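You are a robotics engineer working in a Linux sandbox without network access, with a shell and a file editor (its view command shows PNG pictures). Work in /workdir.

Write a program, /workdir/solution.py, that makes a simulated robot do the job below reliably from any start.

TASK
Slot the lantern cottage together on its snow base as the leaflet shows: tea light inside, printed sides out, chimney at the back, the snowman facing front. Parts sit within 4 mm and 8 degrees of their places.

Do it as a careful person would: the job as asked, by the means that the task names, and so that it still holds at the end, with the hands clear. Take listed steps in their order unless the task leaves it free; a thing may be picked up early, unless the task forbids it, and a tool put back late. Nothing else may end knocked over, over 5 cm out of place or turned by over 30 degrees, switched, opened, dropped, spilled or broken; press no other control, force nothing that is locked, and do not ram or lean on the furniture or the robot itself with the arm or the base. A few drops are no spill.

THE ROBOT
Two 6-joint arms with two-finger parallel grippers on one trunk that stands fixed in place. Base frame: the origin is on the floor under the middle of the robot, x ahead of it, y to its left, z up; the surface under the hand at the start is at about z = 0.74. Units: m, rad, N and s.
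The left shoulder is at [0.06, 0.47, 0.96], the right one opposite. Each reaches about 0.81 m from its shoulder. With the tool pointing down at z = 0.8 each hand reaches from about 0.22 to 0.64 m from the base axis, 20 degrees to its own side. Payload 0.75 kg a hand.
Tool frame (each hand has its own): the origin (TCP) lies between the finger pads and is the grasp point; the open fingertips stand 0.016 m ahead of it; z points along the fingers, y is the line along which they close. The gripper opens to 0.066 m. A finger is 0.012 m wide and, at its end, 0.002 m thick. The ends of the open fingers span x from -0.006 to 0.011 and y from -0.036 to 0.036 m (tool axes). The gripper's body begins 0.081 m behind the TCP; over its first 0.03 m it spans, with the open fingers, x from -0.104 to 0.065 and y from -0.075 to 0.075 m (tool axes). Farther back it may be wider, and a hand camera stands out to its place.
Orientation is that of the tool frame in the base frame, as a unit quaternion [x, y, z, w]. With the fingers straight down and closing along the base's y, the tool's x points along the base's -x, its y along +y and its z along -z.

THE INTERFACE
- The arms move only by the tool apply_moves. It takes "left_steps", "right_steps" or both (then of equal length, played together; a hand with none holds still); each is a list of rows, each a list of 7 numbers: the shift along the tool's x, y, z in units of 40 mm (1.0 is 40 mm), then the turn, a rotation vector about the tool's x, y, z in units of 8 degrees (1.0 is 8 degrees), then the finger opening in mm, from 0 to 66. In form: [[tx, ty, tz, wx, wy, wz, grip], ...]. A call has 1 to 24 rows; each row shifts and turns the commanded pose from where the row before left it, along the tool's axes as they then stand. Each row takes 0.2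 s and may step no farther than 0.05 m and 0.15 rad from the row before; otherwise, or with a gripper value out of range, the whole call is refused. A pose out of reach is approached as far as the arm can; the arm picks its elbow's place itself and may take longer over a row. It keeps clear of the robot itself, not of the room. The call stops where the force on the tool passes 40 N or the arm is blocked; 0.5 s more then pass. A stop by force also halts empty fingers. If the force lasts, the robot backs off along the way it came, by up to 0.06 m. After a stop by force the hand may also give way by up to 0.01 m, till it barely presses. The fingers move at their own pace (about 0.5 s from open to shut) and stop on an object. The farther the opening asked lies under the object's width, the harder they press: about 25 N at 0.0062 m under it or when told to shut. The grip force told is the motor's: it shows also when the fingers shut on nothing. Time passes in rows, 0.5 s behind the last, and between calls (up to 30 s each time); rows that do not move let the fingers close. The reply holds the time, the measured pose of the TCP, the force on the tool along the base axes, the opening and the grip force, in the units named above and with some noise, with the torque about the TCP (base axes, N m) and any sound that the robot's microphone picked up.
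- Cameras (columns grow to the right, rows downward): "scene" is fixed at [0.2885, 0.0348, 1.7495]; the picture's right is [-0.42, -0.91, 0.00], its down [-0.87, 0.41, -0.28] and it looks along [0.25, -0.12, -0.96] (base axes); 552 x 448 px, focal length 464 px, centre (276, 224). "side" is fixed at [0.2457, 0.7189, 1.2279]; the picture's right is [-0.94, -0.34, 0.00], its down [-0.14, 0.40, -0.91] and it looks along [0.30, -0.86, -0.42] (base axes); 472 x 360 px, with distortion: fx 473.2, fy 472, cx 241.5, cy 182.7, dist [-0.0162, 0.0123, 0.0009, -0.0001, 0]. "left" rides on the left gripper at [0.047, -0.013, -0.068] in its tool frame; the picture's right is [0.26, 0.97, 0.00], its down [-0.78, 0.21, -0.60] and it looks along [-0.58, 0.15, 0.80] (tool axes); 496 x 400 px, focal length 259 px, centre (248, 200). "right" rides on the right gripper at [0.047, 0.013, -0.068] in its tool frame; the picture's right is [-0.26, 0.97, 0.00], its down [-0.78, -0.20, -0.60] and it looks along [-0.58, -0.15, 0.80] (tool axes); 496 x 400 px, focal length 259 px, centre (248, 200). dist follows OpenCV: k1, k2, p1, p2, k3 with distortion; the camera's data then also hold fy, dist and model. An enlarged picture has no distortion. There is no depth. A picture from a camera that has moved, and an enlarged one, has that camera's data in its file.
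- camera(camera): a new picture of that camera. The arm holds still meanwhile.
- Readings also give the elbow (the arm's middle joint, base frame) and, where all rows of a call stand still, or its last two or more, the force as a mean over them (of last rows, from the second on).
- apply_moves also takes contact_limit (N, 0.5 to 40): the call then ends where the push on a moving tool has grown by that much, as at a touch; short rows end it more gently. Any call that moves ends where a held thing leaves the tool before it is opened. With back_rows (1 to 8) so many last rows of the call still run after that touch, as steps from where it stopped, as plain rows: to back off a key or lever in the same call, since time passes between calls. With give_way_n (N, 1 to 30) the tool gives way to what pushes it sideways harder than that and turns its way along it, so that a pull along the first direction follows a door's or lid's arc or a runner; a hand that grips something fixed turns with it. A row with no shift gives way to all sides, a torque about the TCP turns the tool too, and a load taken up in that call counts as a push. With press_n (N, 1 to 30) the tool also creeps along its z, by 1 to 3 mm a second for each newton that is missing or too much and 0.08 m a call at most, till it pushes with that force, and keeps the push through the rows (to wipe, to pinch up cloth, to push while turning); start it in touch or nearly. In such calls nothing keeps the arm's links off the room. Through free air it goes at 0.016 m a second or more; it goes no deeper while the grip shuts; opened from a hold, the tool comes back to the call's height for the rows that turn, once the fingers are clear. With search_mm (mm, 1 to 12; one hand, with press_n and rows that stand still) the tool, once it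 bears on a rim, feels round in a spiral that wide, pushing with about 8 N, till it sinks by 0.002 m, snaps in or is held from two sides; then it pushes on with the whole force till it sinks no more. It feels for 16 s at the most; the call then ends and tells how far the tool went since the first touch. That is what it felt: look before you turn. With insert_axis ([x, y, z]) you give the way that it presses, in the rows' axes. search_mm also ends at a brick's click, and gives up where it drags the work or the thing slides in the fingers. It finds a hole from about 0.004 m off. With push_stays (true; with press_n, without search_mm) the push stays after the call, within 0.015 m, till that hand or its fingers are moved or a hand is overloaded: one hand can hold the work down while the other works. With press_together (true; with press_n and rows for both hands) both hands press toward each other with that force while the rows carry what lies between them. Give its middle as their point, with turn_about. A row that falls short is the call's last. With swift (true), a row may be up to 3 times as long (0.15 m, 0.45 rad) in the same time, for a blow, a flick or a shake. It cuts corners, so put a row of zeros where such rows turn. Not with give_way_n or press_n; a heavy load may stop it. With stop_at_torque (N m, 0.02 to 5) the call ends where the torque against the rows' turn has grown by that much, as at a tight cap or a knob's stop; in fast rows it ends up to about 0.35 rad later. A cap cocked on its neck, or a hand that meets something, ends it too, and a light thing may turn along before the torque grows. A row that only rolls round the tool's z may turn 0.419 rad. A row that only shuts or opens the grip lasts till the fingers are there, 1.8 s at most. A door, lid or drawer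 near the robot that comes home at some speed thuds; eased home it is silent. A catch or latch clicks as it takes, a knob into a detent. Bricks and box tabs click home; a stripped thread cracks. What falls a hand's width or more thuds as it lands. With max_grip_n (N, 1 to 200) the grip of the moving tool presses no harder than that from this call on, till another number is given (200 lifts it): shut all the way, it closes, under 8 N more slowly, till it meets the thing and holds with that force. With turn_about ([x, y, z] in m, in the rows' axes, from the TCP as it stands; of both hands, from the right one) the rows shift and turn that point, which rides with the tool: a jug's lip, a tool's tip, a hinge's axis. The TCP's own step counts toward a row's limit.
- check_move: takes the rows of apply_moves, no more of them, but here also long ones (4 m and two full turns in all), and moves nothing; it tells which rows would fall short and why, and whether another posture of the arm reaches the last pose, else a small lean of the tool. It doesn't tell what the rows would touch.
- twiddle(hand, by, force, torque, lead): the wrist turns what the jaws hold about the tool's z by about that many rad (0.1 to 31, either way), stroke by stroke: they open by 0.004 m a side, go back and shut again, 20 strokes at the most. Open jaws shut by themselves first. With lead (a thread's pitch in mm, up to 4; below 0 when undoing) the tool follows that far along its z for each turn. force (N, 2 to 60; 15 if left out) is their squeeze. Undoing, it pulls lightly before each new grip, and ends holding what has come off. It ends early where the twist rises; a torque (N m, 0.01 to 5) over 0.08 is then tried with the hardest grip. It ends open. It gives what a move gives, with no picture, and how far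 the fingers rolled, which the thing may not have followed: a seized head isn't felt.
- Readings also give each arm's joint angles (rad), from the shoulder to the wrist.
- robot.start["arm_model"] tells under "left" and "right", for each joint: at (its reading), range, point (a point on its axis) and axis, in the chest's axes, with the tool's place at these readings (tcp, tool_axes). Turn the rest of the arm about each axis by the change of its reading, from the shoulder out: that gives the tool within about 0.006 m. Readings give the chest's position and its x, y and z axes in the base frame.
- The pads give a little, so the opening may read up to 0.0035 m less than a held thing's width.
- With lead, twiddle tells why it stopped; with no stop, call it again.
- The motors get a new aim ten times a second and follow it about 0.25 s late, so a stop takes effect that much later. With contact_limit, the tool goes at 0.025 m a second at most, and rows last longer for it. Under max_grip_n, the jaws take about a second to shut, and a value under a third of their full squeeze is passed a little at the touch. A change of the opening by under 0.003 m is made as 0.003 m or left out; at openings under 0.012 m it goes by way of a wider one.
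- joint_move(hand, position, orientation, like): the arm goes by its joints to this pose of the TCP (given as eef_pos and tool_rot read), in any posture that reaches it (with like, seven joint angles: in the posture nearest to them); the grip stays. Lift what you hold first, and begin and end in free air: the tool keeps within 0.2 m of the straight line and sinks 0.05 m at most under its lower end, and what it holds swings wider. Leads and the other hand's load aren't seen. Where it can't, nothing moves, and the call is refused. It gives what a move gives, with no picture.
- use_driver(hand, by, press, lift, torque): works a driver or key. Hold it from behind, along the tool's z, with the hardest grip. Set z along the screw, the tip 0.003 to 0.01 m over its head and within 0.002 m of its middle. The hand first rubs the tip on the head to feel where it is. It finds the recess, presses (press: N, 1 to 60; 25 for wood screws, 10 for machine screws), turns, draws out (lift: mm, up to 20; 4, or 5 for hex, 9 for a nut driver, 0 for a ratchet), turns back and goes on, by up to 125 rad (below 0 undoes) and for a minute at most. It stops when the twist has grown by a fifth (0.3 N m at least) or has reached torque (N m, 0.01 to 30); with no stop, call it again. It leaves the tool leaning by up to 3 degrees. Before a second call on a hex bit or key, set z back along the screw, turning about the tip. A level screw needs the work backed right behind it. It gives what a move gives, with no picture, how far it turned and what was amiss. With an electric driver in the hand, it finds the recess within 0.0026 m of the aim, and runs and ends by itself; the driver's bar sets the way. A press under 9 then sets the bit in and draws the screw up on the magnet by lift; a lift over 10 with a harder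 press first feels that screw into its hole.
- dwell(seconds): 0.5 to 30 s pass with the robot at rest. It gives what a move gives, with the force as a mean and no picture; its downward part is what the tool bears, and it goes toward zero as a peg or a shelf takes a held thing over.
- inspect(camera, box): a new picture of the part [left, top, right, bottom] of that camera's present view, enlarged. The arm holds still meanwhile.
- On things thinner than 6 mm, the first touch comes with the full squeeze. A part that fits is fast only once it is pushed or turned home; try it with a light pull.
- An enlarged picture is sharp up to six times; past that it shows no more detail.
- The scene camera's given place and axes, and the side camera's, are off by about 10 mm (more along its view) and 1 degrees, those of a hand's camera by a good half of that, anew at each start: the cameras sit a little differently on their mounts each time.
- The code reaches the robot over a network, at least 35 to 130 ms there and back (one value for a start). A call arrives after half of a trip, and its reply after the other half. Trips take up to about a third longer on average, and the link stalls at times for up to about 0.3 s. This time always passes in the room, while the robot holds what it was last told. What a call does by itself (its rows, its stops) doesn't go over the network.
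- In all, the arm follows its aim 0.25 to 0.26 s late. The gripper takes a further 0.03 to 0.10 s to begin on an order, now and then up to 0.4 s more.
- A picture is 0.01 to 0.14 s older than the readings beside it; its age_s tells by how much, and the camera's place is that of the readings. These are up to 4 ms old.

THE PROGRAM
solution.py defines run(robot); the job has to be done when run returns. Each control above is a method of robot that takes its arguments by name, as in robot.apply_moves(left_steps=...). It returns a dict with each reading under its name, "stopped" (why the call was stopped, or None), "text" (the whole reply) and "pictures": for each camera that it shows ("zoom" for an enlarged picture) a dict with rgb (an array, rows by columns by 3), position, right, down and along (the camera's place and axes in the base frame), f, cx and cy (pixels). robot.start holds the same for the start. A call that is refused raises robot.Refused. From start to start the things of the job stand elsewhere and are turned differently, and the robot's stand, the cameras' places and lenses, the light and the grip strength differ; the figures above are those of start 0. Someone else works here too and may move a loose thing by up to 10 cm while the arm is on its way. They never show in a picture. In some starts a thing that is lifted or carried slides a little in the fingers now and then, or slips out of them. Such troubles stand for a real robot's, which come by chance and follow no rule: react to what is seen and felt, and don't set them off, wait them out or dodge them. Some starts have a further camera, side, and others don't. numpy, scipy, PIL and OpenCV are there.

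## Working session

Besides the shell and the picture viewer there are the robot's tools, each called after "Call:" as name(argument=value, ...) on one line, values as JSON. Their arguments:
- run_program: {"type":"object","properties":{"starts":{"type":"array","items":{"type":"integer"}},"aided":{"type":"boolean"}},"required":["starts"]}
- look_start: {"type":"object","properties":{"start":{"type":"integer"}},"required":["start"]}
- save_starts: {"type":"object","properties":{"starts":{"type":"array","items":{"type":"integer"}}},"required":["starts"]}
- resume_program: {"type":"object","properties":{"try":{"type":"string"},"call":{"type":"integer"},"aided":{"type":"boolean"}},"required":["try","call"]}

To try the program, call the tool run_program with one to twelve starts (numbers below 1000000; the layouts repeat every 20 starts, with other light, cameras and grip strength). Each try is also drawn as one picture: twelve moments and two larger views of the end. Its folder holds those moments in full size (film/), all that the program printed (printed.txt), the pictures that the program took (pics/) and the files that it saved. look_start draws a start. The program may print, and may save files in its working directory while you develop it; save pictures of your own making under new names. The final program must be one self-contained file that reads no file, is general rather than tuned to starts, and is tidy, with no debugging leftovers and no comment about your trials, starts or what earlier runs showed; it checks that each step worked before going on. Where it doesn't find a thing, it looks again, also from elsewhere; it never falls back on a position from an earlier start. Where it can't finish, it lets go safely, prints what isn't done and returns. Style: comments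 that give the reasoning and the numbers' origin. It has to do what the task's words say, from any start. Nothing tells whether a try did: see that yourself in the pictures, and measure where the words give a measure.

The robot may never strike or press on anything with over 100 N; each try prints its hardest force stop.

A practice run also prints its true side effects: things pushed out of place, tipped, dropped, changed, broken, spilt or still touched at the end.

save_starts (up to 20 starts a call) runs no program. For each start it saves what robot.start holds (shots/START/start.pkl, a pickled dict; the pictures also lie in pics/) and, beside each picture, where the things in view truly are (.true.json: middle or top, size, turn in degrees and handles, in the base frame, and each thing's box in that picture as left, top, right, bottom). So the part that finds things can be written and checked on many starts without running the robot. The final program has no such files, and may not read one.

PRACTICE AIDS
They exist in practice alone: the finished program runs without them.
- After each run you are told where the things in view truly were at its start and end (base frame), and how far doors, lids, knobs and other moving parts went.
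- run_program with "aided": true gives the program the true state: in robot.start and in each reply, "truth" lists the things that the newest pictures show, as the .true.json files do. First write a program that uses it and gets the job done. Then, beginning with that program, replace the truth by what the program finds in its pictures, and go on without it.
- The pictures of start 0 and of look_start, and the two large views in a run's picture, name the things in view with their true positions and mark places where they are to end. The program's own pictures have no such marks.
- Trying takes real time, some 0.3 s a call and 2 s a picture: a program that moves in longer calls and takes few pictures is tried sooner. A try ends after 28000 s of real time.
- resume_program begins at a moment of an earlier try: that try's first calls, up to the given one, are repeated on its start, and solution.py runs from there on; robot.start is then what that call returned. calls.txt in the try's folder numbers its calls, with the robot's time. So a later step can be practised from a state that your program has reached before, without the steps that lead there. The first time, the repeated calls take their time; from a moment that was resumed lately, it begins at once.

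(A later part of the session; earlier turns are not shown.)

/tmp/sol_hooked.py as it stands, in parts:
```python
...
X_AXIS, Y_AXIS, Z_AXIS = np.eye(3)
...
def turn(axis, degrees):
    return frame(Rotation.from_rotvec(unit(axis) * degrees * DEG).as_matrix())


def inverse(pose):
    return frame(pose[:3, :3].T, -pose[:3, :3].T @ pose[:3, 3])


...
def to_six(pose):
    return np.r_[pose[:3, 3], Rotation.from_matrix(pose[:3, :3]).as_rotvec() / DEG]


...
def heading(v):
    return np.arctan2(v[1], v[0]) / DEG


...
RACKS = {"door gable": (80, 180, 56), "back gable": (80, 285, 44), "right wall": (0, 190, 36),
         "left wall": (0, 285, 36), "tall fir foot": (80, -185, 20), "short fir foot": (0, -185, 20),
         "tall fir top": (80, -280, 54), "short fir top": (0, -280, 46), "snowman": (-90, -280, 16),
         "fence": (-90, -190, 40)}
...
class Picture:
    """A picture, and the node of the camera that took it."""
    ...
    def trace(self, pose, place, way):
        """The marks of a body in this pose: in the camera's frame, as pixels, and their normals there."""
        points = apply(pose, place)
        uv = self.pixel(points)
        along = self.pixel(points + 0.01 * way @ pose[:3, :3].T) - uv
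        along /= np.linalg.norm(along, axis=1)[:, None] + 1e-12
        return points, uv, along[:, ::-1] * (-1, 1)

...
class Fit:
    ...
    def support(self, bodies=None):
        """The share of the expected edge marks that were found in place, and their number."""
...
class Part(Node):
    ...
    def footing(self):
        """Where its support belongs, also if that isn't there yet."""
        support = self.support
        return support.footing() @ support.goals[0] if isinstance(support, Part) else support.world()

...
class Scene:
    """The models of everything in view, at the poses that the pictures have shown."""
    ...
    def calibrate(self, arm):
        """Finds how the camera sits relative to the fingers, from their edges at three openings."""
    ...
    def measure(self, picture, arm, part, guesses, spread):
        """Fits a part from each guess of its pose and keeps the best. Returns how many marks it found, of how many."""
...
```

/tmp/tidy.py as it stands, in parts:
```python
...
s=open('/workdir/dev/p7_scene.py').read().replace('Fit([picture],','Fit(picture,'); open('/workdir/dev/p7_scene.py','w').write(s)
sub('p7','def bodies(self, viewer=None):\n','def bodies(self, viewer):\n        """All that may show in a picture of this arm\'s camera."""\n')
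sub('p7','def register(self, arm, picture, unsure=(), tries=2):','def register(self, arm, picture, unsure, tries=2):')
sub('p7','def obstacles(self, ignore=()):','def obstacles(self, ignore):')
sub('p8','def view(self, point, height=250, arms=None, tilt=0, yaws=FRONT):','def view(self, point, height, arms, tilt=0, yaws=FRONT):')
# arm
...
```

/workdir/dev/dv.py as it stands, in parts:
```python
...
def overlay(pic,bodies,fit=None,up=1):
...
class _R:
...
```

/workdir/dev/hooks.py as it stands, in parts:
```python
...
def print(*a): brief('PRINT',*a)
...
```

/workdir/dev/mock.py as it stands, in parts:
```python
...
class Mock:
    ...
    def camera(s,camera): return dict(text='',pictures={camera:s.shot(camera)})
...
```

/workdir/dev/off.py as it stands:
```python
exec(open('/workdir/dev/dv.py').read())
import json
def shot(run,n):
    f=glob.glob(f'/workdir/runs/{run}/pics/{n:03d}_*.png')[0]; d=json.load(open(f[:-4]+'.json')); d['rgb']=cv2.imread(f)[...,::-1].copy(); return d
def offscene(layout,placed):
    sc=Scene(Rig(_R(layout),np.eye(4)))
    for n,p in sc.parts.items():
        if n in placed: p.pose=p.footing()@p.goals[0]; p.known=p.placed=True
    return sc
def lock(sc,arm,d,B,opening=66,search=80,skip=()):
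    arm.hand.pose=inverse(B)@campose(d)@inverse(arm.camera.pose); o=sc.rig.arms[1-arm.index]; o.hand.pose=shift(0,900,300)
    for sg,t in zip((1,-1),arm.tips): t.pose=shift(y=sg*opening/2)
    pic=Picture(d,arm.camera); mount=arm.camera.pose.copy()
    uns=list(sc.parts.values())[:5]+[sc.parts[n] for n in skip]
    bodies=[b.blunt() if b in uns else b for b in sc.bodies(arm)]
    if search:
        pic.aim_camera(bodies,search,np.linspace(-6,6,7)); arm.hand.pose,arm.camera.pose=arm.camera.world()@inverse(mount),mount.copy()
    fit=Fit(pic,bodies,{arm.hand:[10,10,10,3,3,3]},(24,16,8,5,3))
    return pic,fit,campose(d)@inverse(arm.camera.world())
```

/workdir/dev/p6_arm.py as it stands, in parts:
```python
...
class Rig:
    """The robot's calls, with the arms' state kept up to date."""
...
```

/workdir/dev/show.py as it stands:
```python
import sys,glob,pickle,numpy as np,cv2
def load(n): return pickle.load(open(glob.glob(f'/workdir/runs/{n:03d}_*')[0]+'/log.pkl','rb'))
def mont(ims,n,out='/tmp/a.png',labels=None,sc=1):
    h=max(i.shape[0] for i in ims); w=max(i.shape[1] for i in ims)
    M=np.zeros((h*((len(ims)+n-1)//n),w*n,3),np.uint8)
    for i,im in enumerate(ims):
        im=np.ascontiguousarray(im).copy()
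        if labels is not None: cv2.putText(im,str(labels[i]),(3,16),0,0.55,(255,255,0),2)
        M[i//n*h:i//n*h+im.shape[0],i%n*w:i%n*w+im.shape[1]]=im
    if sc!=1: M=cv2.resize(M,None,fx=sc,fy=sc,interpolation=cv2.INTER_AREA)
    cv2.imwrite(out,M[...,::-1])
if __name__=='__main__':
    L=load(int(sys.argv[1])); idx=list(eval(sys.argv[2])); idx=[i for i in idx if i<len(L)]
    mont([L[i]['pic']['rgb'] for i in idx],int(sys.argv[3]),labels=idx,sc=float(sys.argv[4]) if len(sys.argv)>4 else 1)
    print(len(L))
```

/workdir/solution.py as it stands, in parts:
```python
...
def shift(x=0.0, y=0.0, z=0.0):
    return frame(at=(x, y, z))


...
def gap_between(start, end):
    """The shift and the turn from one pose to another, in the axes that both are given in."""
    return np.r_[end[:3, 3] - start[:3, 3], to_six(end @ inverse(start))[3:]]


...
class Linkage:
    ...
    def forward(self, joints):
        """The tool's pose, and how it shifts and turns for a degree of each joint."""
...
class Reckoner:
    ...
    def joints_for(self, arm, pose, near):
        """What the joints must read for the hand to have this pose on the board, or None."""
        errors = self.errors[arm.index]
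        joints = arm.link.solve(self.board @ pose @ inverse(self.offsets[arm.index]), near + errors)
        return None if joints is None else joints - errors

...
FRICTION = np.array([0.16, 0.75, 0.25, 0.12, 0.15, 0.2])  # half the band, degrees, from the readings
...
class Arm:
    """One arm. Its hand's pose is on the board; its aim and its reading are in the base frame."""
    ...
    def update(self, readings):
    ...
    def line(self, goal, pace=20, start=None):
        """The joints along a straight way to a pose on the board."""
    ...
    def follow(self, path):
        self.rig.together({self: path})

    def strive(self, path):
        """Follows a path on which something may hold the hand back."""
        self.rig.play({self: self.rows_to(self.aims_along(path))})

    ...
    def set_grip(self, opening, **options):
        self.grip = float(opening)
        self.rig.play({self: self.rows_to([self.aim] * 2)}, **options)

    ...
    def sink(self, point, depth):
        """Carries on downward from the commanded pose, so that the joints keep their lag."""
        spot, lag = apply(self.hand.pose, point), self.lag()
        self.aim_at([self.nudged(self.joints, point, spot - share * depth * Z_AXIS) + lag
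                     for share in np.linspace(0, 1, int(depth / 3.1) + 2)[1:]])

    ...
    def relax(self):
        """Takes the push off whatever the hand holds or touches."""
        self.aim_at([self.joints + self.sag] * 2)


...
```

View /tmp/a.png

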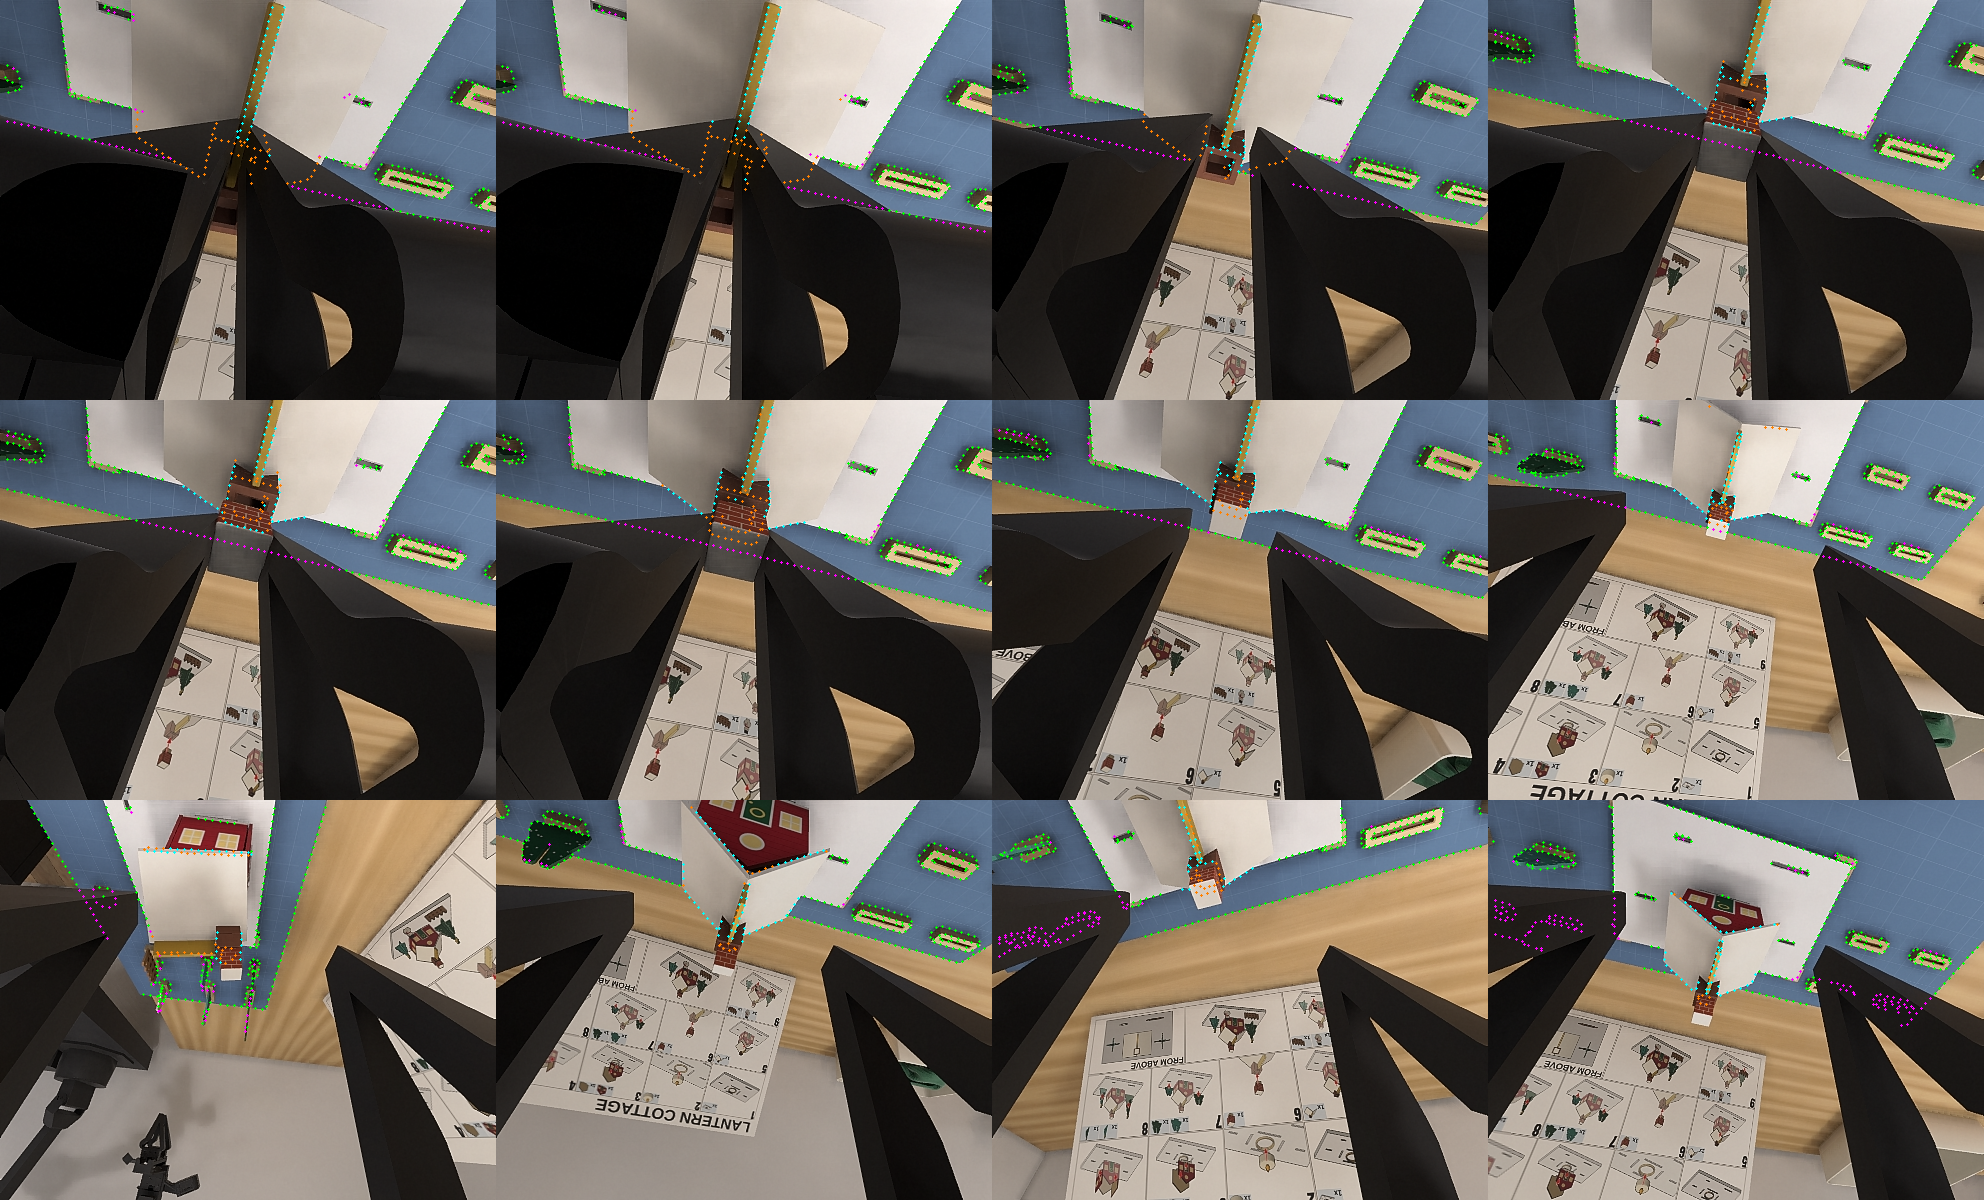

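```bash
cd /workdir && grep -n "RACKS\s*=" -A8 dev/p3_model.py | head -30; grep -n "RACK_TOP\|RACK_DEPTH\|TAB" dev/p3_model.py | head; grep -A9 "^grasp" runs/039_start1023/trace.txt | tail -42 | cut -c1-170; ls -d runs/03[5-9]* | wc -l; grep -c "draw c" runs/03[4-9]*/trace.txt | tr '\n' ' ' | sed 's/runs.//g;s/.trace.txt//g'
```

```text
21:RACKS = {"door gable": (80, 180, 56), "back gable": (80, 285, 44), "right wall": (0, 190, 36),
22-         "left wall": (0, 285, 36), "tall fir foot": (80, -185, 20), "short fir foot": (0, -185, 20),
23-         "tall fir top": (80, -280, 54), "short fir top": (0, -280, 46), "snowman": (-90, -280, 16),
24-         "fence": (-90, -190, 40)}
25-
26-# The base's slots (x, y) and the turn that brings the print, which faces front in the rack, outside.
27-SLOTS = {"door gable": (-6.5, 0, 0), "back gable": (56.5, 0, 180), "right wall": (25, -40.5, 90),
28-         "left wall": (25, 40.5, -90), "tall fir foot": (25, 88, 0), "short fir foot": (15, -88, 0),
29-         "snowman": (-52, -55, 0), "fence": (-55, 60, 0)}
14:TABLE_Z, RACK_TOP, RACK_DEPTH, BASE_TOP = -10.0, 13.0, 10.0, 14.5
16:TAB, SLOT_WIDTH, SLOT_PLAY = 9.0, 3.6, 0.7  # a tab's height; a slot's width and its extra length
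79:    foot = [(tab, -TAB), (tab, 0), outline[0]]
96:    shape = block(*(BOARD_HIGH - BOARD_LOW), TABLE_Z, 0, HARDBOARD, *(BOARD_HIGH + BOARD_LOW) / 2, top=BLUE)
101:        shape.add(holder((15.6, width + 13.7), (SLOT_WIDTH, width + SLOT_PLAY), 0, RACK_TOP, 3, TAN, x, y))
102:    return shape.add(holder((19.8, 19.8), (11.8, 11.8), 0, RACK_TOP, 3, TAN, *CHIMNEY_RACK))
*** travel TROUBLE there is no clear way for the right arm
*** PRINT snowman: there is no clear way for the right arm
recover c341 t667 snowman lost=False
*** PRINT the snowman doesn't get to its place
grasp c341 t667 snowman lean 15
*** travel TROUBLE there is no clear way for the right arm
*** PRINT snowman: there is no clear way for the right arm
recover c341 t667 snowman lost=False
grasp c341 t667 snowman lean 0
*** travel TROUBLE there is no clear way for the right arm
*** PRINT snowman: there is no clear way for the right arm
recover c341 t667 snowman lost=False
grasp c341 t667 snowman lean 15
*** travel TROUBLE there is no clear way for the right arm
*** PRINT snowman: there is no clear way for the right arm
recover c341 t667 snowman lost=False
grasp c341 t667 snowman lean 15
*** travel TROUBLE there is no clear way for the right arm
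*** PRINT snowman: there is no clear way for the right arm
recover c341 t667 snowman lost=False
grasp c341 t667 snowman lean 0
*** travel TROUBLE there is no clear way for the right arm
*** PRINT snowman: there is no clear way for the right arm
recover c341 t667 snowman lost=False
grasp c341 t667 snowman lean 15
*** travel TROUBLE there is no clear way for the right arm
*** PRINT snowman: there is no clear way for the right arm
recover c341 t667 snowman lost=False
grasp c341 t667 snowman lean 15
*** travel TROUBLE there is no clear way for the right arm
*** PRINT snowman: there is no clear way for the right arm
recover c341 t667 snowman lost=False
grasp c341 t667 snowman lean 0
*** travel TROUBLE there is no clear way for the right arm
*** PRINT snowman: there is no clear way for the right arm
recover c341 t667 snowman lost=False
Traceback (most recent call last):
  File "solution.py", line 2302, in _build2
    try: _build(s)
         ~~~~~~^^^
  File "solution.py", line 2162, in build
    if self.advance():
51
034_start14:0 035_start60:0 035_start61:0 035_start62:0 035_start63:0 035_start67:0 035_start70:0 035_start71:0 035_start73:0 035_start76:0 035_start77:0 035_start78:0 035_start79:0 037_start1002:0 037_start1004:0 037_start1009:0 038_start1002:18 038_start1004:14 038_start1007:14 038_start1009:13 038_start1010:14 038_start1011:18 038_start1013:13 038_start1016:16 038_start1017:20 038_start1018:16 038_start1019:19 038_start1022:16 039_start1020:14 039_start1021:13 039_start1023:12 039_start1024:14 039_start1025:13 039_start1026:13 039_start1028:13 039_start1030:13 039_start1031:13 039_start1036:13 039_start1038:14 039_start1042:14 
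```

```bash
cd /workdir && cat > /tmp/t.py <<'EOF'
exec(open('/workdir/dev/dv.py').read())
import re
rows=[]
sc=Scene(Rig(_R(0),np.eye(4)))
for d in sorted(glob.glob('/workdir/runs/03[89]_*')):
    L=pickle.load(open(d+'/log.pkl','rb')); T=open(d+'/trace.txt').read().split('\n')
    for k,l in enumerate(T):
        m=re.match(r'grasp c\d+ t\d+ (.*) lean (\d+)',l)
        if not m or m[1] in('roof','chimney','tea light'): continue
        name=m[1]; idx=None; draw=None
        for j in range(k+1,min(k+14,len(T))):
            if T[j].startswith(('grasp','seat','let_go')): break
            mm=re.match(r'  #(\d+) .*\| '+name,T[j])
            if mm and idx is None: idx=int(mm[1])
            if T[j].startswith('  draw') and draw is None: draw=T[j]
        if idx is None or draw is None: continue
        pose=L[idx]['after']['parts'][name][0]; e=to_six(inverse(sc.parts[name].rack)@pose)
        if np.abs(e[:3]).max()>6: continue
        v=[np.array(x.split(),float) for x in re.findall(r'\[([^\]]*)\]',draw)]
        rows.append((d[-12:],name,int(m[2]),e,v[0],v[1]))
    del L
pickle.dump(rows,open('/tmp/rows.pkl','wb'))
for name in RACKS:
    R=[r for r in rows if r[1]==name]
    print(name,len(R)); print('  lean',np.round(sorted(r[3][4] for r in R),1).tolist()); print('  sd',np.std([r[3] for r in R],0),'mean',np.mean([r[3] for r in R],0),' draw dx',np.round(sorted(r[4][0] for r in R),1)[[0,1,-2,-1]],'dy',np.round(sorted(r[4][1] for r in R),1)[[0,1,-2,-1]],'pitch',np.round(sorted(r[4][4] for r in R),1)[[0,1,-2,-1]],'yaw',np.round(sorted(r[4][5] for r in R),1)[[0,1,-2,-1]])
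EOF
python3 /tmp/t.py; grep -A12 "^grasp.*snowman" runs/039_start1023/trace.txt | head -14 | cut -c1-200
```

```text
door gable 24
  lean [-0.2, -0.2, -0.1, -0.1, -0.1, -0.1, -0.1, -0.1, -0.1, -0.1, -0.1, -0.0, -0.0, -0.0, 0.0, 0.0, 0.0, 0.1, 0.1, 3.9, 4.6, 4.9, 5.1, 5.2]
  sd [0.18 0.06 0.01 0.02 1.96 0.07] mean [ 0.35 -0.06  0.01  0.02  0.94 -0.08]  draw dx [-3.2 -2.7  0.7  0.7] dy [-0.3 -0.1  1.6  1.6] pitch [-0.1  0.   0.6  0.8] yaw [-0.7 -0.4  0.2  0.2]
back gable 24
  lean [-5.5, -3.2, -2.7, -2.7, -0.1, -0.1, -0.1, -0.0, -0.0, -0.0, -0.0, 0.1, 0.2, 0.2, 0.4, 0.6, 0.8, 1.2, 4.3, 4.8, 5.1, 5.4, 5.6, 5.7]
  sd [0.27 0.08 0.03 0.03 2.9  0.11] mean [ 0.09  0.09  0.01 -0.03  0.83  0.04]  draw dx [-3.7 -3.6  0.4  1.2] dy [-0.4 -0.4  1.3  1.5] pitch [-0.1 -0.1  0.5  0.5] yaw [-0.3 -0.2  0.3  0.5]
right wall 24
  lean [-0.4, -0.4, -0.4, -0.3, -0.2, -0.2, -0.2, -0.1, -0.1, -0.1, -0.1, -0.1, -0.1, -0.0, -0.0, -0.0, -0.0, 0.0, 0.0, 0.1, 0.1, 0.2, 0.3, 4.9]
  sd [0.14 0.06 0.01 0.01 1.01 0.05] mean [ 0.38 -0.03  0.01  0.    0.12 -0.02]  draw dx [-2.8 -2.4 -0.5  0.6] dy [-0.3 -0.1  1.6  1.7] pitch [-0.3 -0.2  0.5  0.5] yaw [-0.5 -0.5  0.2  0.3]
left wall 24
  lean [-0.8, -0.5, -0.5, -0.5, -0.5, -0.4, -0.4, -0.4, -0.4, -0.3, -0.3, -0.3, -0.2, -0.2, -0.2, -0.1, -0.0, -0.0, -0.0, -0.0, 0.0, 0.0, 0.2, 4.0]
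  sd [0.24 0.1  0.01 0.03 0.88 0.09] mean [-0.13 -0.03  0.   -0.   -0.08 -0.11]  draw dx [-3.8 -2.5 -0.2  1.2] dy [-0.3 -0.1  1.4  2.1] pitch [-0.3 -0.2  0.3  0.3] yaw [-0.4 -0.3  0.3  0.4]
tall fir foot 24
  lean [-0.1, -0.1, -0.1, -0.1, -0.1, -0.1, -0.1, -0.0, -0.0, -0.0, -0.0, 0.0, 0.1, 0.1, 0.1, 0.1, 0.1, 0.1, 0.1, 0.2, 0.2, 0.2, 0.2, 0.3]
  sd [0.07 0.06 0.01 0.02 0.12 0.06] mean [ 0.08 -0.01  0.   -0.02  0.05 -0.05]  draw dx [-3.3 -3.  -1.1 -0.2] dy [-1.2 -1.1  0.   0. ] pitch [-0.2 -0.1  0.4  0.6] yaw [-0.2 -0.1  0.4  0.4]
short fir foot 24
  lean [-0.8, -0.3, -0.3, -0.2, -0.2, -0.2, -0.2, -0.2, -0.1, -0.1, -0.1, -0.0, -0.0, -0.0, -0.0, -0.0, 0.0, 0.0, 0.0, 0.0, 0.1, 0.1, 0.2, 1.0]
  sd [0.12 0.04 0.   0.01 0.29 0.02] mean [ 0.04 -0.05  0.    0.01 -0.05 -0.  ]  draw dx [-2.8 -1.8  0.7  0.9] dy [-1.  -0.9  0.5  0.7] pitch [-0.5 -0.4  0.3  0.3] yaw [-0.6 -0.5  0.1  0.2]
tall fir top 24
  lean [-3.0, -3.0, -0.1, -0.1, -0.1, -0.1, -0.1, -0.1, -0.1, -0.1, -0.0, -0.0, -0.0, -0.0, -0.0, -0.0, -0.0, 0.0, 0.0, 0.0, 0.0, 0.0, 0.1, 4.1]
  sd [0.06 0.05 0.01 0.02 1.19 0.04] mean [ 0.02 -0.04  0.01  0.02 -0.11 -0.  ]  draw dx [-2.7 -2.6 -0.1  0.2] dy [-1.1 -0.9  0.3  0.4] pitch [-0.2 -0.2  0.3  0.4] yaw [-0.3 -0.3  0.2  0.2]
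short fir top 24
  lean [-0.2, -0.1, -0.1, -0.1, -0.0, -0.0, -0.0, -0.0, -0.0, -0.0, -0.0, -0.0, -0.0, 0.0, 0.0, 0.0, 0.0, 0.0, 0.0, 0.0, 0.2, 0.3, 0.3, 0.4]
  sd [0.11 0.02 0.01 0.01 0.12 0.03] mean [-0.04  0.05 -0.01 -0.02  0.03  0.03]  draw dx [-10.2  -9.9   0.2   2.1] dy [-1.8 -1.5  0.6  1.4] pitch [-6.2 -6.2  0.2  0.3] yaw [-0.4 -0.3  0.4  0.6]
snowman 23
  lean [-1.1, -0.9, -0.8, -0.5, -0.5, -0.2, -0.2, -0.1, -0.1, -0.1, -0.1, -0.1, -0.0, -0.0, -0.0, -0.0, 0.0, 0.1, 0.1, 0.2, 0.5, 0.8, 0.9]
  sd [0.23 0.09 0.01 0.02 0.45 0.02] mean [ 0.04 -0.12  0.01  0.03 -0.09 -0.  ]  draw dx [-9.8 -9.6 -0.4  0.4] dy [-1.4 -1.2  0.5  1. ] pitch [-7.6 -7.4 -0.  -0. ] yaw [-0.7 -0.4  0.4  0.4]
fence 23
  lean [-1.2, -0.2, -0.1, -0.0, 0.0, 0.0, 0.0, 0.1, 0.1, 0.1, 0.1, 0.2, 0.2, 0.2, 0.2, 0.2, 0.3, 0.3, 0.3, 0.4, 0.4, 1.1, 1.2]
  sd [0.18 0.05 0.01 0.01 0.44 0.04] mean [-0.06 -0.   -0.   -0.    0.17  0.02]  draw dx [-10.6 -10.6   5.2   5.2] dy [-1.7 -1.3  0.5  0.7] pitch [-6.5 -6.4  7.1  7.1] yaw [-0.3 -0.2  0.5  0.6]
grasp c335 t641 snowman lean 15
  travel c336 r to [ -90.  -295.8   98.4] err [ 0.8  2.2  1.5  0.5 -0.4 -0.3] t648
  #98 c337 r z1.0 ok 1.00/174 dh [ 0.4 -1.2  0.4  0.1 -0.   0. ] | snowman 0.77/17 [-0.  -0.2  0.   0.  -0.  -0. ]
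*** STOPPED stopped in row 1 (right hand): the force on the tool passed its limit at 40 N (the readings are from after the stop); the commanded pose is now the measured one
*** set_grip TROUBLE the move was stopped: stopped in row 1 (right hand): the force on the tool passed its limit at 40 N (the readings are from after the stop); the commanded pose is now the measured 
*** PRINT snowman: the move was stopped: stopped in row 1 (right hand): the force on the tool passed its limit at 40 N (the readings are from after the stop); the commanded pose is now the measured on
recover c339 t652 snowman lost=False
*** STOPPED stopped in row 1 (right hand): the force on the tool passed its limit at 40 N (the readings are from after the stop); the commanded pose is now the measured one
*** recover TROUBLE the move was stopped: stopped in row 1 (right hand): the force on the tool passed its limit at 40 N (the readings are from after the stop); the commanded pose is now the measured o
*** PRINT the move was stopped: stopped in row 1 (right hand): the force on the tool passed its limit at 40 N (the readings are from after the stop); the commanded pose is now the measured one
grasp c340 t655 snowman lean 15
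*** STOPPED stopped in row 1 (right hand): the force on the tool passed its limit at 40 N (the readings are from after the stop); the commanded pose is now the measured one
*** travel TROUBLE the move was stopped: stopped in row 1 (right hand): the force on the tool passed its limit at 40 N (the readings are from after the stop); the commanded pose is now the measured on
*** PRINT snowman: the move was stopped: stopped in row 1 (right hand): the force on the tool passed its limit at 40 N (the readings are from after the stop); the commanded pose is now the measured on
```

```bash
cd /workdir && grep -H "isn't in the hand\|left the tool\|SOUND\|DRAW" runs/0[23]*/trace.txt | grep -v "PRINT" | cut -c6-170 | sed 's/.trace.txt//' | awk '!s[$0]++' | head -70
```

```text
022_start2:*** take TROUBLE the chimney isn't in the hand
029_start21:*** seat TROUBLE the door gable isn't in the hand
038_start1002:*** DRAW short fir top 3 True True
038_start1002:*** DRAW fence 3 True True
038_start1017:*** DRAW short fir top 3 True True
038_start1017:*** DRAW snowman 3 True True
038_start1017:*** DRAW fence 3 True True
038_start1019:*** DRAW short fir top 3 True True
038_start1019:*** DRAW snowman 3 True True
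038_start1019:*** DRAW fence 3 True True
039_start1020:*** DRAW snowman 1 True True
039_start1020:*** DRAW fence 1 True True
039_start1021:*** DRAW snowman 1 True True
039_start1021:*** DRAW fence 1 True True
039_start1030:*** DRAW snowman 1 True True
039_start1030:*** DRAW fence 1 True True
039_start1036:*** DRAW snowman 1 True True
039_start1036:*** DRAW fence 1 True True
039_start1038:*** DRAW snowman 1 True True
039_start1038:*** DRAW fence 1 True True
039_start1042:*** DRAW snowman 1 True True
039_start1042:*** DRAW fence 1 True True
```

Call:
save_starts(starts=[2007,2005])

```text
shots/2007: start.pkl, pics/000_scene.true.json, pics/000_right.true.json, pics/000_left.true.json, pics/000_side.true.json
shots/2005: start.pkl, pics/000_scene.true.json, pics/000_right.true.json, pics/000_left.true.json, pics/000_side.true.json
```

```bash
cd /workdir && cat > dev/probe2007.py <<'EOF'

# ===== probe =====
import pickle
np.set_printoptions(precision=1,suppress=True,linewidth=200)
def setup(robot):
    now=robot.start
    robot.start=pickle.load(open('/workdir/shots/2007/start.pkl','rb'))
    rig=Rig(robot,shift(470,-140,750))
    for a in rig.arms: a.update(now); a.aim=a.link.forward(a.joints+a.sag)[0]
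    a=rig.right; a.grip=0.0
    up=rig.reckoner.joints_for(a,shift(z=10)@a.hand.pose,a.joints)
    a.aim=a.link.forward(a.joints+a.sag+FRICTION*np.sign(a.joints-up))[0]
    a.force=now['right_contact_force']
    old=Arm.update
    def upd(s,r): old(s,r); s.force=np.array(r[s.side+'_contact_force']); s.tq=np.array(r[s.side+'_torque'])
    Arm.update=upd; a.tq=now['right_torque']
    return rig,a
def tell(robot,a,start,tag,cam='scene'):
    r=robot.camera(camera=cam); T={t['name']:t for t in r.get('truth') or []}
    out=[tag,gap_between(start,a.hand.pose),'F',a.force,'T',np.round(a.tq,2).tolist(),'op %.1f'%a.opening]
    for n in('short fir top','snowman','blue project board','snowy roof'):
        if n in T: out+=[n[:5],np.array(T[n]['centre'])*1000,T[n].get('yaw'),T[n].get('tilt')]
    print(*out)
def run(robot):
    rig,a=setup(robot); start=a.hand.pose.copy(); print(a.joints,start[:3,3],start[:3,2])
    tell(robot,a,start,'gripped','right')
    a.strive(a.line(shift(z=30)@start,8)); tell(robot,a,start,'drawn','right')
    a.strive(a.line(shift(z=13)@start,4)); tell(robot,a,start,'13','right')
    for k in range(7):
        try: a.sink(np.zeros(3),3)
        except Stopped as e: print(e)
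        tell(robot,a,start,'sink','right')
        if a.force[2]>22: break
    a.relax(); tell(robot,a,start,'relax','right')
    a.set_grip(15); tell(robot,a,start,'open','right')
    a.follow(a.line(shift(z=50)@a.hand.pose,14)); tell(robot,a,start,'off','right'); tell(robot,a,start,'off')
EOF
cat dev/p[1-9]_*.py dev/probe2007.py > solution.py; python3 -c "import solution"; python3 - <<'EOF'
import json
print(json.load(open('/workdir/shots/2007/pics/000_scene.true.json'))['things'][0])
EOF
```

```text
{'name': 'back gable', 'centre': [0.6, 0.145, 0.807], 'size': [0.084, 0.003, 0.105], 'yaw': -90.0, 'tilt': 0, 'foot_top_z': [0.754, 0.859], 'box': [89, 289, 128, 333]}
```

Call:
resume_program(try="064_start2007", call=346, aided=true)

```text
start 2007: the program ran to its end; ended at 623 s after 26 calls; force stops 2, the hardest at 40 N; side effects: none; picture: runs/066_start2007/film.png
truly, at the start (base frame, m): back gable middle [0.6, 0.145, 0.807], turned -90.0 degrees; door gable middle [0.6, 0.04, 0.807], turned -90.0 degrees; side wall middle [0.52, 0.145, 0.788], turned -90.0 degrees; side wall middle [0.52, 0.05, 0.788], turned -90.0 degrees; tall fir foot middle [0.6, -0.325, 0.786], turned -90.0 degrees; tall fir top middle [0.6, -0.42, 0.801], turned -90.0 degrees; short fir foot middle [0.52, -0.325, 0.78], turned -90.0 degrees; short fir top middle [0.52, -0.42, 0.791], turned -90.0 degrees; picket fence middle [0.43, -0.33, 0.774], turned -90.0 degrees; snowman middle [0.43, -0.42, 0.783], turned -90.0 degrees; battery tea light middle [0.415, 0.025, 0.767], turned 90.0 degrees; snowy roof middle [0.353, 0.12, 0.775], turned 2.0 degrees; chimney middle [0.395, -0.21, 0.768], turned -90.0 degrees; snow base middle [0.52, -0.14, 0.759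], turned -90.0 degrees; blue project board middle [0.5, -0.14, 0.751], turned -90.0 degrees
truly, at the end (base frame, m): back gable middle [0.482, -0.204, 0.809], turned 90.0 degrees; door gable middle [0.42, -0.203, 0.809], turned -91.0 degrees; side wall middle [0.452, -0.164, 0.79], turned 179.0 degrees; side wall middle [0.45, -0.244, 0.79], turned -1.0 degrees; tall fir foot middle [0.452, -0.116, 0.788], turned -91.0 degrees; tall fir top middle [0.452, -0.116, 0.812], turned 0.0 degrees; short fir foot middle [0.44, -0.292, 0.782], turned -91.0 degrees; short fir top middle [0.424, -0.484, 0.791], turned -87.0 degrees; picket fence middle [0.333, -0.393, 0.774], turned -91.0 degrees; snowman middle [0.331, -0.483, 0.783], turned -91.0 degrees; battery tea light middle [0.45, -0.204, 0.781], turned 165.0 degrees; snowy roof middle [0.45, -0.204, 0.849], turned -91.0 degrees; chimney middle [0.473, -0.204, 0.885], turned 179.0 degrees; snow base middle [0.426, -0.204, 0.759], turned -91.0 degrees; blue project board middle [0.406, -0.204, 0.751], turned -91.0 degrees; folded red t-shirt middle [0.495, 0.555, 0.771], turned -89.0 degrees
0.4] op 2.7 short [ 426. -482.  791.] -87.0 1 snowm [ 333. -481.  783.] -91.0 1 blue  [ 406. -201.  751.] -91.0 0 snowy [ 448. -201.  849.] -91.0 0
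sink [-6.1 -5.4  1.3 -0.3  2.1 -0.9] F [-9.8 -2.7  0.1] T [0.1, -0.16, 0.2] op 2.7 short [ 427. -482.  791.] -87.0 1 snowm [ 333. -481.  783.] -91.0 0 blue  [ 407. -201.  751.] -91.0 0 snowy [ 451. -202.  849.] -91.0 0
sink [-6.3 -6.5  0.5 -0.5  2.5 -0. ] F [-3.9 -0.8  6.1] T [-0.2, -0.2, 0.17] op 2.3 short [ 427. -482.  791.] -87.0 1 snowm [ 334. -481.  783.] -91.0 0 blue  [ 408. -202.  751.] -91.0 0 snowy [ 452. -202.  849.] -90.0 0
the move was stopped: stopped in row 1 (right hand): the force on the tool passed its limit at 40 N (the readings are from after the stop); the commanded pose is now the measured one
sink [-7.2 -6.6  0.6 -0.6  2.8  0.5] F [ 0.3 -0.9 -4.4] T [0.3, -0.54, 0.23] op 2.7 short [ 426. -483.  791.] -87.0 1 snowm [ 332. -482.  783.] -91.0 0 blue  [ 407. -202.  751.] -91.0 0 snowy [ 450. -203.  849.] -91.0 0
sink [-7.6 -7.2  0.3 -0.7  2.8  0.7] F [-7.1  0.3  9.3] T [-0.19, -0.16, 0.14] op 2.3 short [ 425. -483.  791.] -87.0 2 snowm [ 332. -482.  783.] -91.0 0 blue  [ 407. -203.  751.] -91.0 0 snowy [ 450. -203.  849.] -91.0 0
the move was stopped: stopped in row 1 (right hand): the force on the tool passed its limit at 40 N (the readings are from after the stop); the commanded pose is now the measured one
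sink [-8.1 -7.5  0.4 -0.5  3.3  0.7] F [1.6 1.4 6.2] T [-0.02, 0.07, 0.0] op 2.3 short [ 425. -484.  791.] -87.0 2 snowm [ 331. -482.  783.] -91.0 0 blue  [ 406. -203.  751.] -91.0 0 snowy [ 451. -203.  849.] -91.0 0
relax [-8.4 -7.6  0.8 -0.5  3.4  1.1] F [ 5.6 -0.1 -6.7] T [-0.04, 0.16, 0.09] op 2.3 short [ 424. -484.  791.] -87.0 1 snowm [ 330. -482.  783.] -91.0 2 blue  [ 406. -203.  751.] -91.0 0 snowy [ 450. -204.  849.] -91.0 0
open [-8.  -7.8  0.7 -0.5  3.2  1.2] F [-0.6  1.  -1.4] T [-0.1, 0.12, -0.01] op 14.8 short [ 424. -484.  791.] -87.0 1 snowm [ 331. -483.  783.] -91.0 0 blue  [ 406. -204.  751.] -91.0 0 snowy [ 450. -204.  849.] -91.0 0
off [-8.2 -8.2 51.  -0.5  2.7  1.4] F [-0.6 -0.8 -5.1] T [-0.02, -0.23, 0.03] op 14.8 short [ 424. -484.  791.] -87.0 1 snowm [ 331. -483.  783.] -91.0 0 blue  [ 406. -204.  751.] -91.0 0 snowy [ 450. -204.  849.] -91.0 0
off [-8.2 -8.2 51.  -0.5  2.7  1.4] F [-0.6 -0.8 -5.1] T [-0.02, -0.23, 0.03] op 14.8 short [ 424. -484.  791.] -87.0 1 snowm [ 331. -483.  783.] -91.0 0 blue  [ 406. -204.  751.] -91.0 0 snowy [ 450. -204.  849.] -91.0 0
```

```bash
cd /workdir && cat runs/066_start2007/printed.txt | cut -c1-230; ls runs/066_start2007/pics | grep png | tr '\n' ' '
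```

```text
[  5.7  20.9 113.9 -16.6  48.5 106.9] [ -39.  -336.2   62.9] [-0.  -0.2 -1. ]
gripped [0. 0. 0. 0. 0. 0.] F [1.2, 0.5, 6.1] T [-0.14, 0.26, 0.17] op 2.3 short [ 434. -475.  791.] -87.0 0 snowm [ 341. -475.  783.] -90.0 0 blue  [ 413. -195.  751.] -90.0 0 snowy [ 458. -196.  849.] -91.0 0
drawn [-8.5 -0.1 20.4  0.5  1.8 -0.5] F [ -0.2   0.5 -14.8] T [0.0, -0.05, 0.18] op 2.7 short [ 424. -477.  811.] -87.0 3 snowm [ 331. -475.  803.] -91.0 2 blue  [ 407. -198.  762.] -91.0 2 snowy [ 451. -195.  860.] -92.0 2
13 [-6.5 -3.3  6.9  0.1  1.4 -0.6] F [-5.1 -2.2 -7.2] T [0.11, -0.01, 0.16] op 2.7 short [ 427. -480.  796.] -87.0 1 snowm [ 334. -478.  788.] -91.0 1 blue  [ 408. -200.  754.] -91.0 0 snowy [ 451. -199.  852.] -91.0 0
sink [-6.8 -4.4  4.2  0.1  1.5 -0.9] F [-2.7 -2.8 -8.3] T [0.01, 0.29, 0.16] op 2.7 short [ 426. -481.  794.] -87.0 1 snowm [ 332. -480.  786.] -91.0 2 blue  [ 407. -201.  753.] -91.0 0 snowy [ 449. -200.  850.] -91.0 0
sink [-7.4 -5.3  1.6 -0.1  1.9 -0.9] F [-3.7 -1.9 -5.5] T [0.23, -0.85, 0.4] op 2.7 short [ 426. -482.  791.] -87.0 1 snowm [ 333. -481.  783.] -91.0 1 blue  [ 406. -201.  751.] -91.0 0 snowy [ 448. -201.  849.] -91.0 0
sink [-6.1 -5.4  1.3 -0.3  2.1 -0.9] F [-9.8 -2.7  0.1] T [0.1, -0.16, 0.2] op 2.7 short [ 427. -482.  791.] -87.0 1 snowm [ 333. -481.  783.] -91.0 0 blue  [ 407. -201.  751.] -91.0 0 snowy [ 451. -202.  849.] -91.0 0
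sink [-6.3 -6.5  0.5 -0.5  2.5 -0. ] F [-3.9 -0.8  6.1] T [-0.2, -0.2, 0.17] op 2.3 short [ 427. -482.  791.] -87.0 1 snowm [ 334. -481.  783.] -91.0 0 blue  [ 408. -202.  751.] -91.0 0 snowy [ 452. -202.  849.] -90.0 0
the move was stopped: stopped in row 1 (right hand): the force on the tool passed its limit at 40 N (the readings are from after the stop); the commanded pose is now the measured one
sink [-7.2 -6.6  0.6 -0.6  2.8  0.5] F [ 0.3 -0.9 -4.4] T [0.3, -0.54, 0.23] op 2.7 short [ 426. -483.  791.] -87.0 1 snowm [ 332. -482.  783.] -91.0 0 blue  [ 407. -202.  751.] -91.0 0 snowy [ 450. -203.  849.] -91.0 0
sink [-7.6 -7.2  0.3 -0.7  2.8  0.7] F [-7.1  0.3  9.3] T [-0.19, -0.16, 0.14] op 2.3 short [ 425. -483.  791.] -87.0 2 snowm [ 332. -482.  783.] -91.0 0 blue  [ 407. -203.  751.] -91.0 0 snowy [ 450. -203.  849.] -91.0 0
the move was stopped: stopped in row 1 (right hand): the force on the tool passed its limit at 40 N (the readings are from after the stop); the commanded pose is now the measured one
sink [-8.1 -7.5  0.4 -0.5  3.3  0.7] F [1.6 1.4 6.2] T [-0.02, 0.07, 0.0] op 2.3 short [ 425. -484.  791.] -87.0 2 snowm [ 331. -482.  783.] -91.0 0 blue  [ 406. -203.  751.] -91.0 0 snowy [ 451. -203.  849.] -91.0 0
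relax [-8.4 -7.6  0.8 -0.5  3.4  1.1] F [ 5.6 -0.1 -6.7] T [-0.04, 0.16, 0.09] op 2.3 short [ 424. -484.  791.] -87.0 1 snowm [ 330. -482.  783.] -91.0 2 blue  [ 406. -203.  751.] -91.0 0 snowy [ 450. -204.  849.] -91.0 0
open [-8.  -7.8  0.7 -0.5  3.2  1.2] F [-0.6  1.  -1.4] T [-0.1, 0.12, -0.01] op 14.8 short [ 424. -484.  791.] -87.0 1 snowm [ 331. -483.  783.] -91.0 0 blue  [ 406. -204.  751.] -91.0 0 snowy [ 450. -204.  849.] -91.0 0
off [-8.2 -8.2 51.  -0.5  2.7  1.4] F [-0.6 -0.8 -5.1] T [-0.02, -0.23, 0.03] op 14.8 short [ 424. -484.  791.] -87.0 1 snowm [ 331. -483.  783.] -91.0 0 blue  [ 406. -204.  751.] -91.0 0 snowy [ 450. -204.  849.] -91.0 0
off [-8.2 -8.2 51.  -0.5  2.7  1.4] F [-0.6 -0.8 -5.1] T [-0.02, -0.23, 0.03] op 14.8 short [ 424. -484.  791.] -87.0 1 snowm [ 331. -483.  783.] -91.0 0 blue  [ 406. -204.  751.] -91.0 0 snowy [ 450. -204.  849.] -91.0 0
390_right.png 392_right.png 394_right.png 396_right.png 398_right.png 400_right.png 402_right.png 404_right.png 406_right.png 409_right.png 411_right.png 413_right.png 415_right.png 416_scene.png 
```

```bash
cd /workdir && ls runs/064_start2007/pics | grep png | head -16 | tr '\n' ' '; cat > /tmp/t.py <<'EOF'
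exec(open('/workdir/dev/off.py').read())
class R2:
    def __init__(s): s.start=pickle.load(open('/workdir/shots/2007/start.pkl','rb'))
sc=Scene(Rig(R2(),np.eye(4))); arm=sc.rig.right
ns=sorted(int(os.path.basename(f)[:3]) for f in glob.glob('/workdir/runs/064_start2007/pics/*_right.png'))
n0=ns[1]; it=iter([n0,n0+2,n0+4]); print(n0)
def sg(o):
    for s_,t in zip((1,-1),arm.tips): t.pose=shift(y=s_*(o-0.1)/2)
arm.set_grip=sg; sc.snap=lambda a,*x: Picture(shot('064_start2007',next(it)),a.camera)
m0=arm.camera.pose.copy(); print(sc.calibrate(arm),to_six(inverse(m0)@arm.camera.pose),to_six(arm.camera.pose@inverse(m0)))
for n,p in sc.parts.items():
    if n not in('short fir top','snowman','fence'): p.pose=p.footing()@p.goals[0]; p.known=p.placed=True
P=sc.parts['short fir top']; ims=[]
for run,n,op in(('064_start2007',386,25),('066_start2007',390,2.3),('066_start2007',415,14.8),('064_start2007',433,25)):
    P.pose=P.rack
    d=shot(run,n); pic,fit,B=lock(sc,arm,d,shift(433,-196,750),op,80,['short fir top','snowman'])
    print(n,fit.support(),'B',to_six(B),'hand',arm.hand.pose[:3,3],'axes y',arm.hand.pose[:3,1],'yaw',heading(arm.hand.pose[:3,1]),'z',arm.hand.pose[:3,2])
    im=overlay(pic,None,fit,2)
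    r=sc.measure(pic,arm,P,[P.rack,P.rack@turn(Z_AXIS,4)],[1,1,1,1,2,3]); print('   ',r,to_six(inverse(P.rack)@P.pose))
    ims.append(cv2.resize(d['rgb'][:200,120:370],None,fx=3,fy=3,interpolation=cv2.INTER_CUBIC))
cv2.imwrite('/tmp/a.png',np.vstack([np.hstack(ims[:2]),np.hstack(ims[2:])])[...,::-1])
rows=pickle.load(open('/tmp/rows.pkl','rb'))
for name in RACKS: print(name,[r[2] for r in rows if r[1]==name])
EOF
python3 /tmp/t.py
```

```text
000_left.png 000_right.png 000_scene.png 000_side.png 004_left.png 006_zoom.png 008_zoom.png 009_left.png 013_right.png 015_zoom.png 017_zoom.png 018_right.png 019_zoom.png 023_left.png 028_left.png 031_left.png 13
True [ 3.82  3.56  8.92  0.43 -0.07 -0.3 ] [-8.37  1.64  5.39  0.11  0.47 -0.2 ]
386 (0.9313304721030042, 217) B [ 430.24 -184.67  762.79    2.43    0.8    -1.05] hand [   2.48 -260.39  114.41] axes y [ 1.   -0.01  0.01] yaw -0.332431558565922 z [ 0.01 -0.24 -0.97]
    (36, 42) [ 0.41 -0.07 -0.03 -0.06 -0.29  0.78]
390 (0.8666666666666667, 208) B [ 432.23 -187.92  761.98    2.19    0.62   -1.39] hand [   3.02 -276.68   64.97] axes y [ 1.    0.02 -0.  ] yaw 1.2048844726798553 z [ 0.   -0.26 -0.96]
    (21, 22) [ 1.89 -0.42  0.01 -0.    1.05  2.21]
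415 (0.9104477611940298, 183) B [ 423.49 -192.89  764.58    2.76    0.73   -1.76] hand [   4.62 -276.96  116.28] axes y [ 1.    0.05 -0.05] yaw 2.896161158791722 z [-0.03 -0.28 -0.96]
    (43, 48) [ 2.04 -0.16 -0.07  0.03  1.24  2.9 ]
433 (0.9688888888888889, 218) B [ 407.42 -220.91  762.82    2.44    0.46    2.09] hand [  -2.66 -261.17  101.96] axes y [ 1.    0.01 -0.04] yaw 0.45457608709878256 z [-0.04 -0.25 -0.97]
    (37, 43) [-0.04  0.07 -0.06  0.05  0.02  0.8 ]
door gable [0, 0, 0, 0, 0, 0, 0, 0, 0, 0, 0, 0, 0, 0, 0, 0, 0, 0, 0, 0, 0, 0, 0, 0]
back gable [0, 0, 0, 0, 0, 0, 0, 0, 0, 0, 0, 0, 0, 0, 0, 0, 0, 0, 0, 0, 0, 0, 0, 0]
right wall [0, 0, 0, 0, 0, 0, 0, 0, 0, 0, 0, 0, 0, 0, 0, 0, 0, 0, 0, 0, 0, 0, 0, 0]
left wall [0, 0, 0, 0, 0, 0, 0, 0, 0, 0, 0, 0, 0, 0, 0, 0, 0, 0, 0, 0, 0, 0, 0, 0]
tall fir foot [0, 0, 0, 0, 0, 0, 0, 0, 0, 0, 0, 0, 0, 0, 0, 0, 0, 0, 0, 0, 0, 0, 0, 0]
short fir foot [15, 15, 15, 15, 15, 15, 15, 15, 15, 15, 15, 15, 15, 15, 15, 15, 15, 15, 15, 15, 15, 15, 15, 15]
tall fir top [0, 0, 0, 0, 0, 0, 0, 0, 0, 0, 0, 0, 0, 0, 0, 0, 0, 0, 0, 0, 0, 0, 0, 0]
short fir top [15, 15, 15, 15, 15, 15, 15, 15, 15, 15, 15, 15, 15, 15, 15, 15, 15, 15, 15, 15, 15, 15, 15, 15]
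snowman [15, 15, 15, 15, 15, 15, 15, 15, 0, 15, 15, 15, 0, 15, 15, 15, 15, 15, 15, 15, 15, 15, 15]
fence [15, 15, 15, 15, 15, 15, 15, 15, 15, 15, 15, 15, 15, 15, 15, 15, 15, 15, 15, 15, 15, 15, 15]
```

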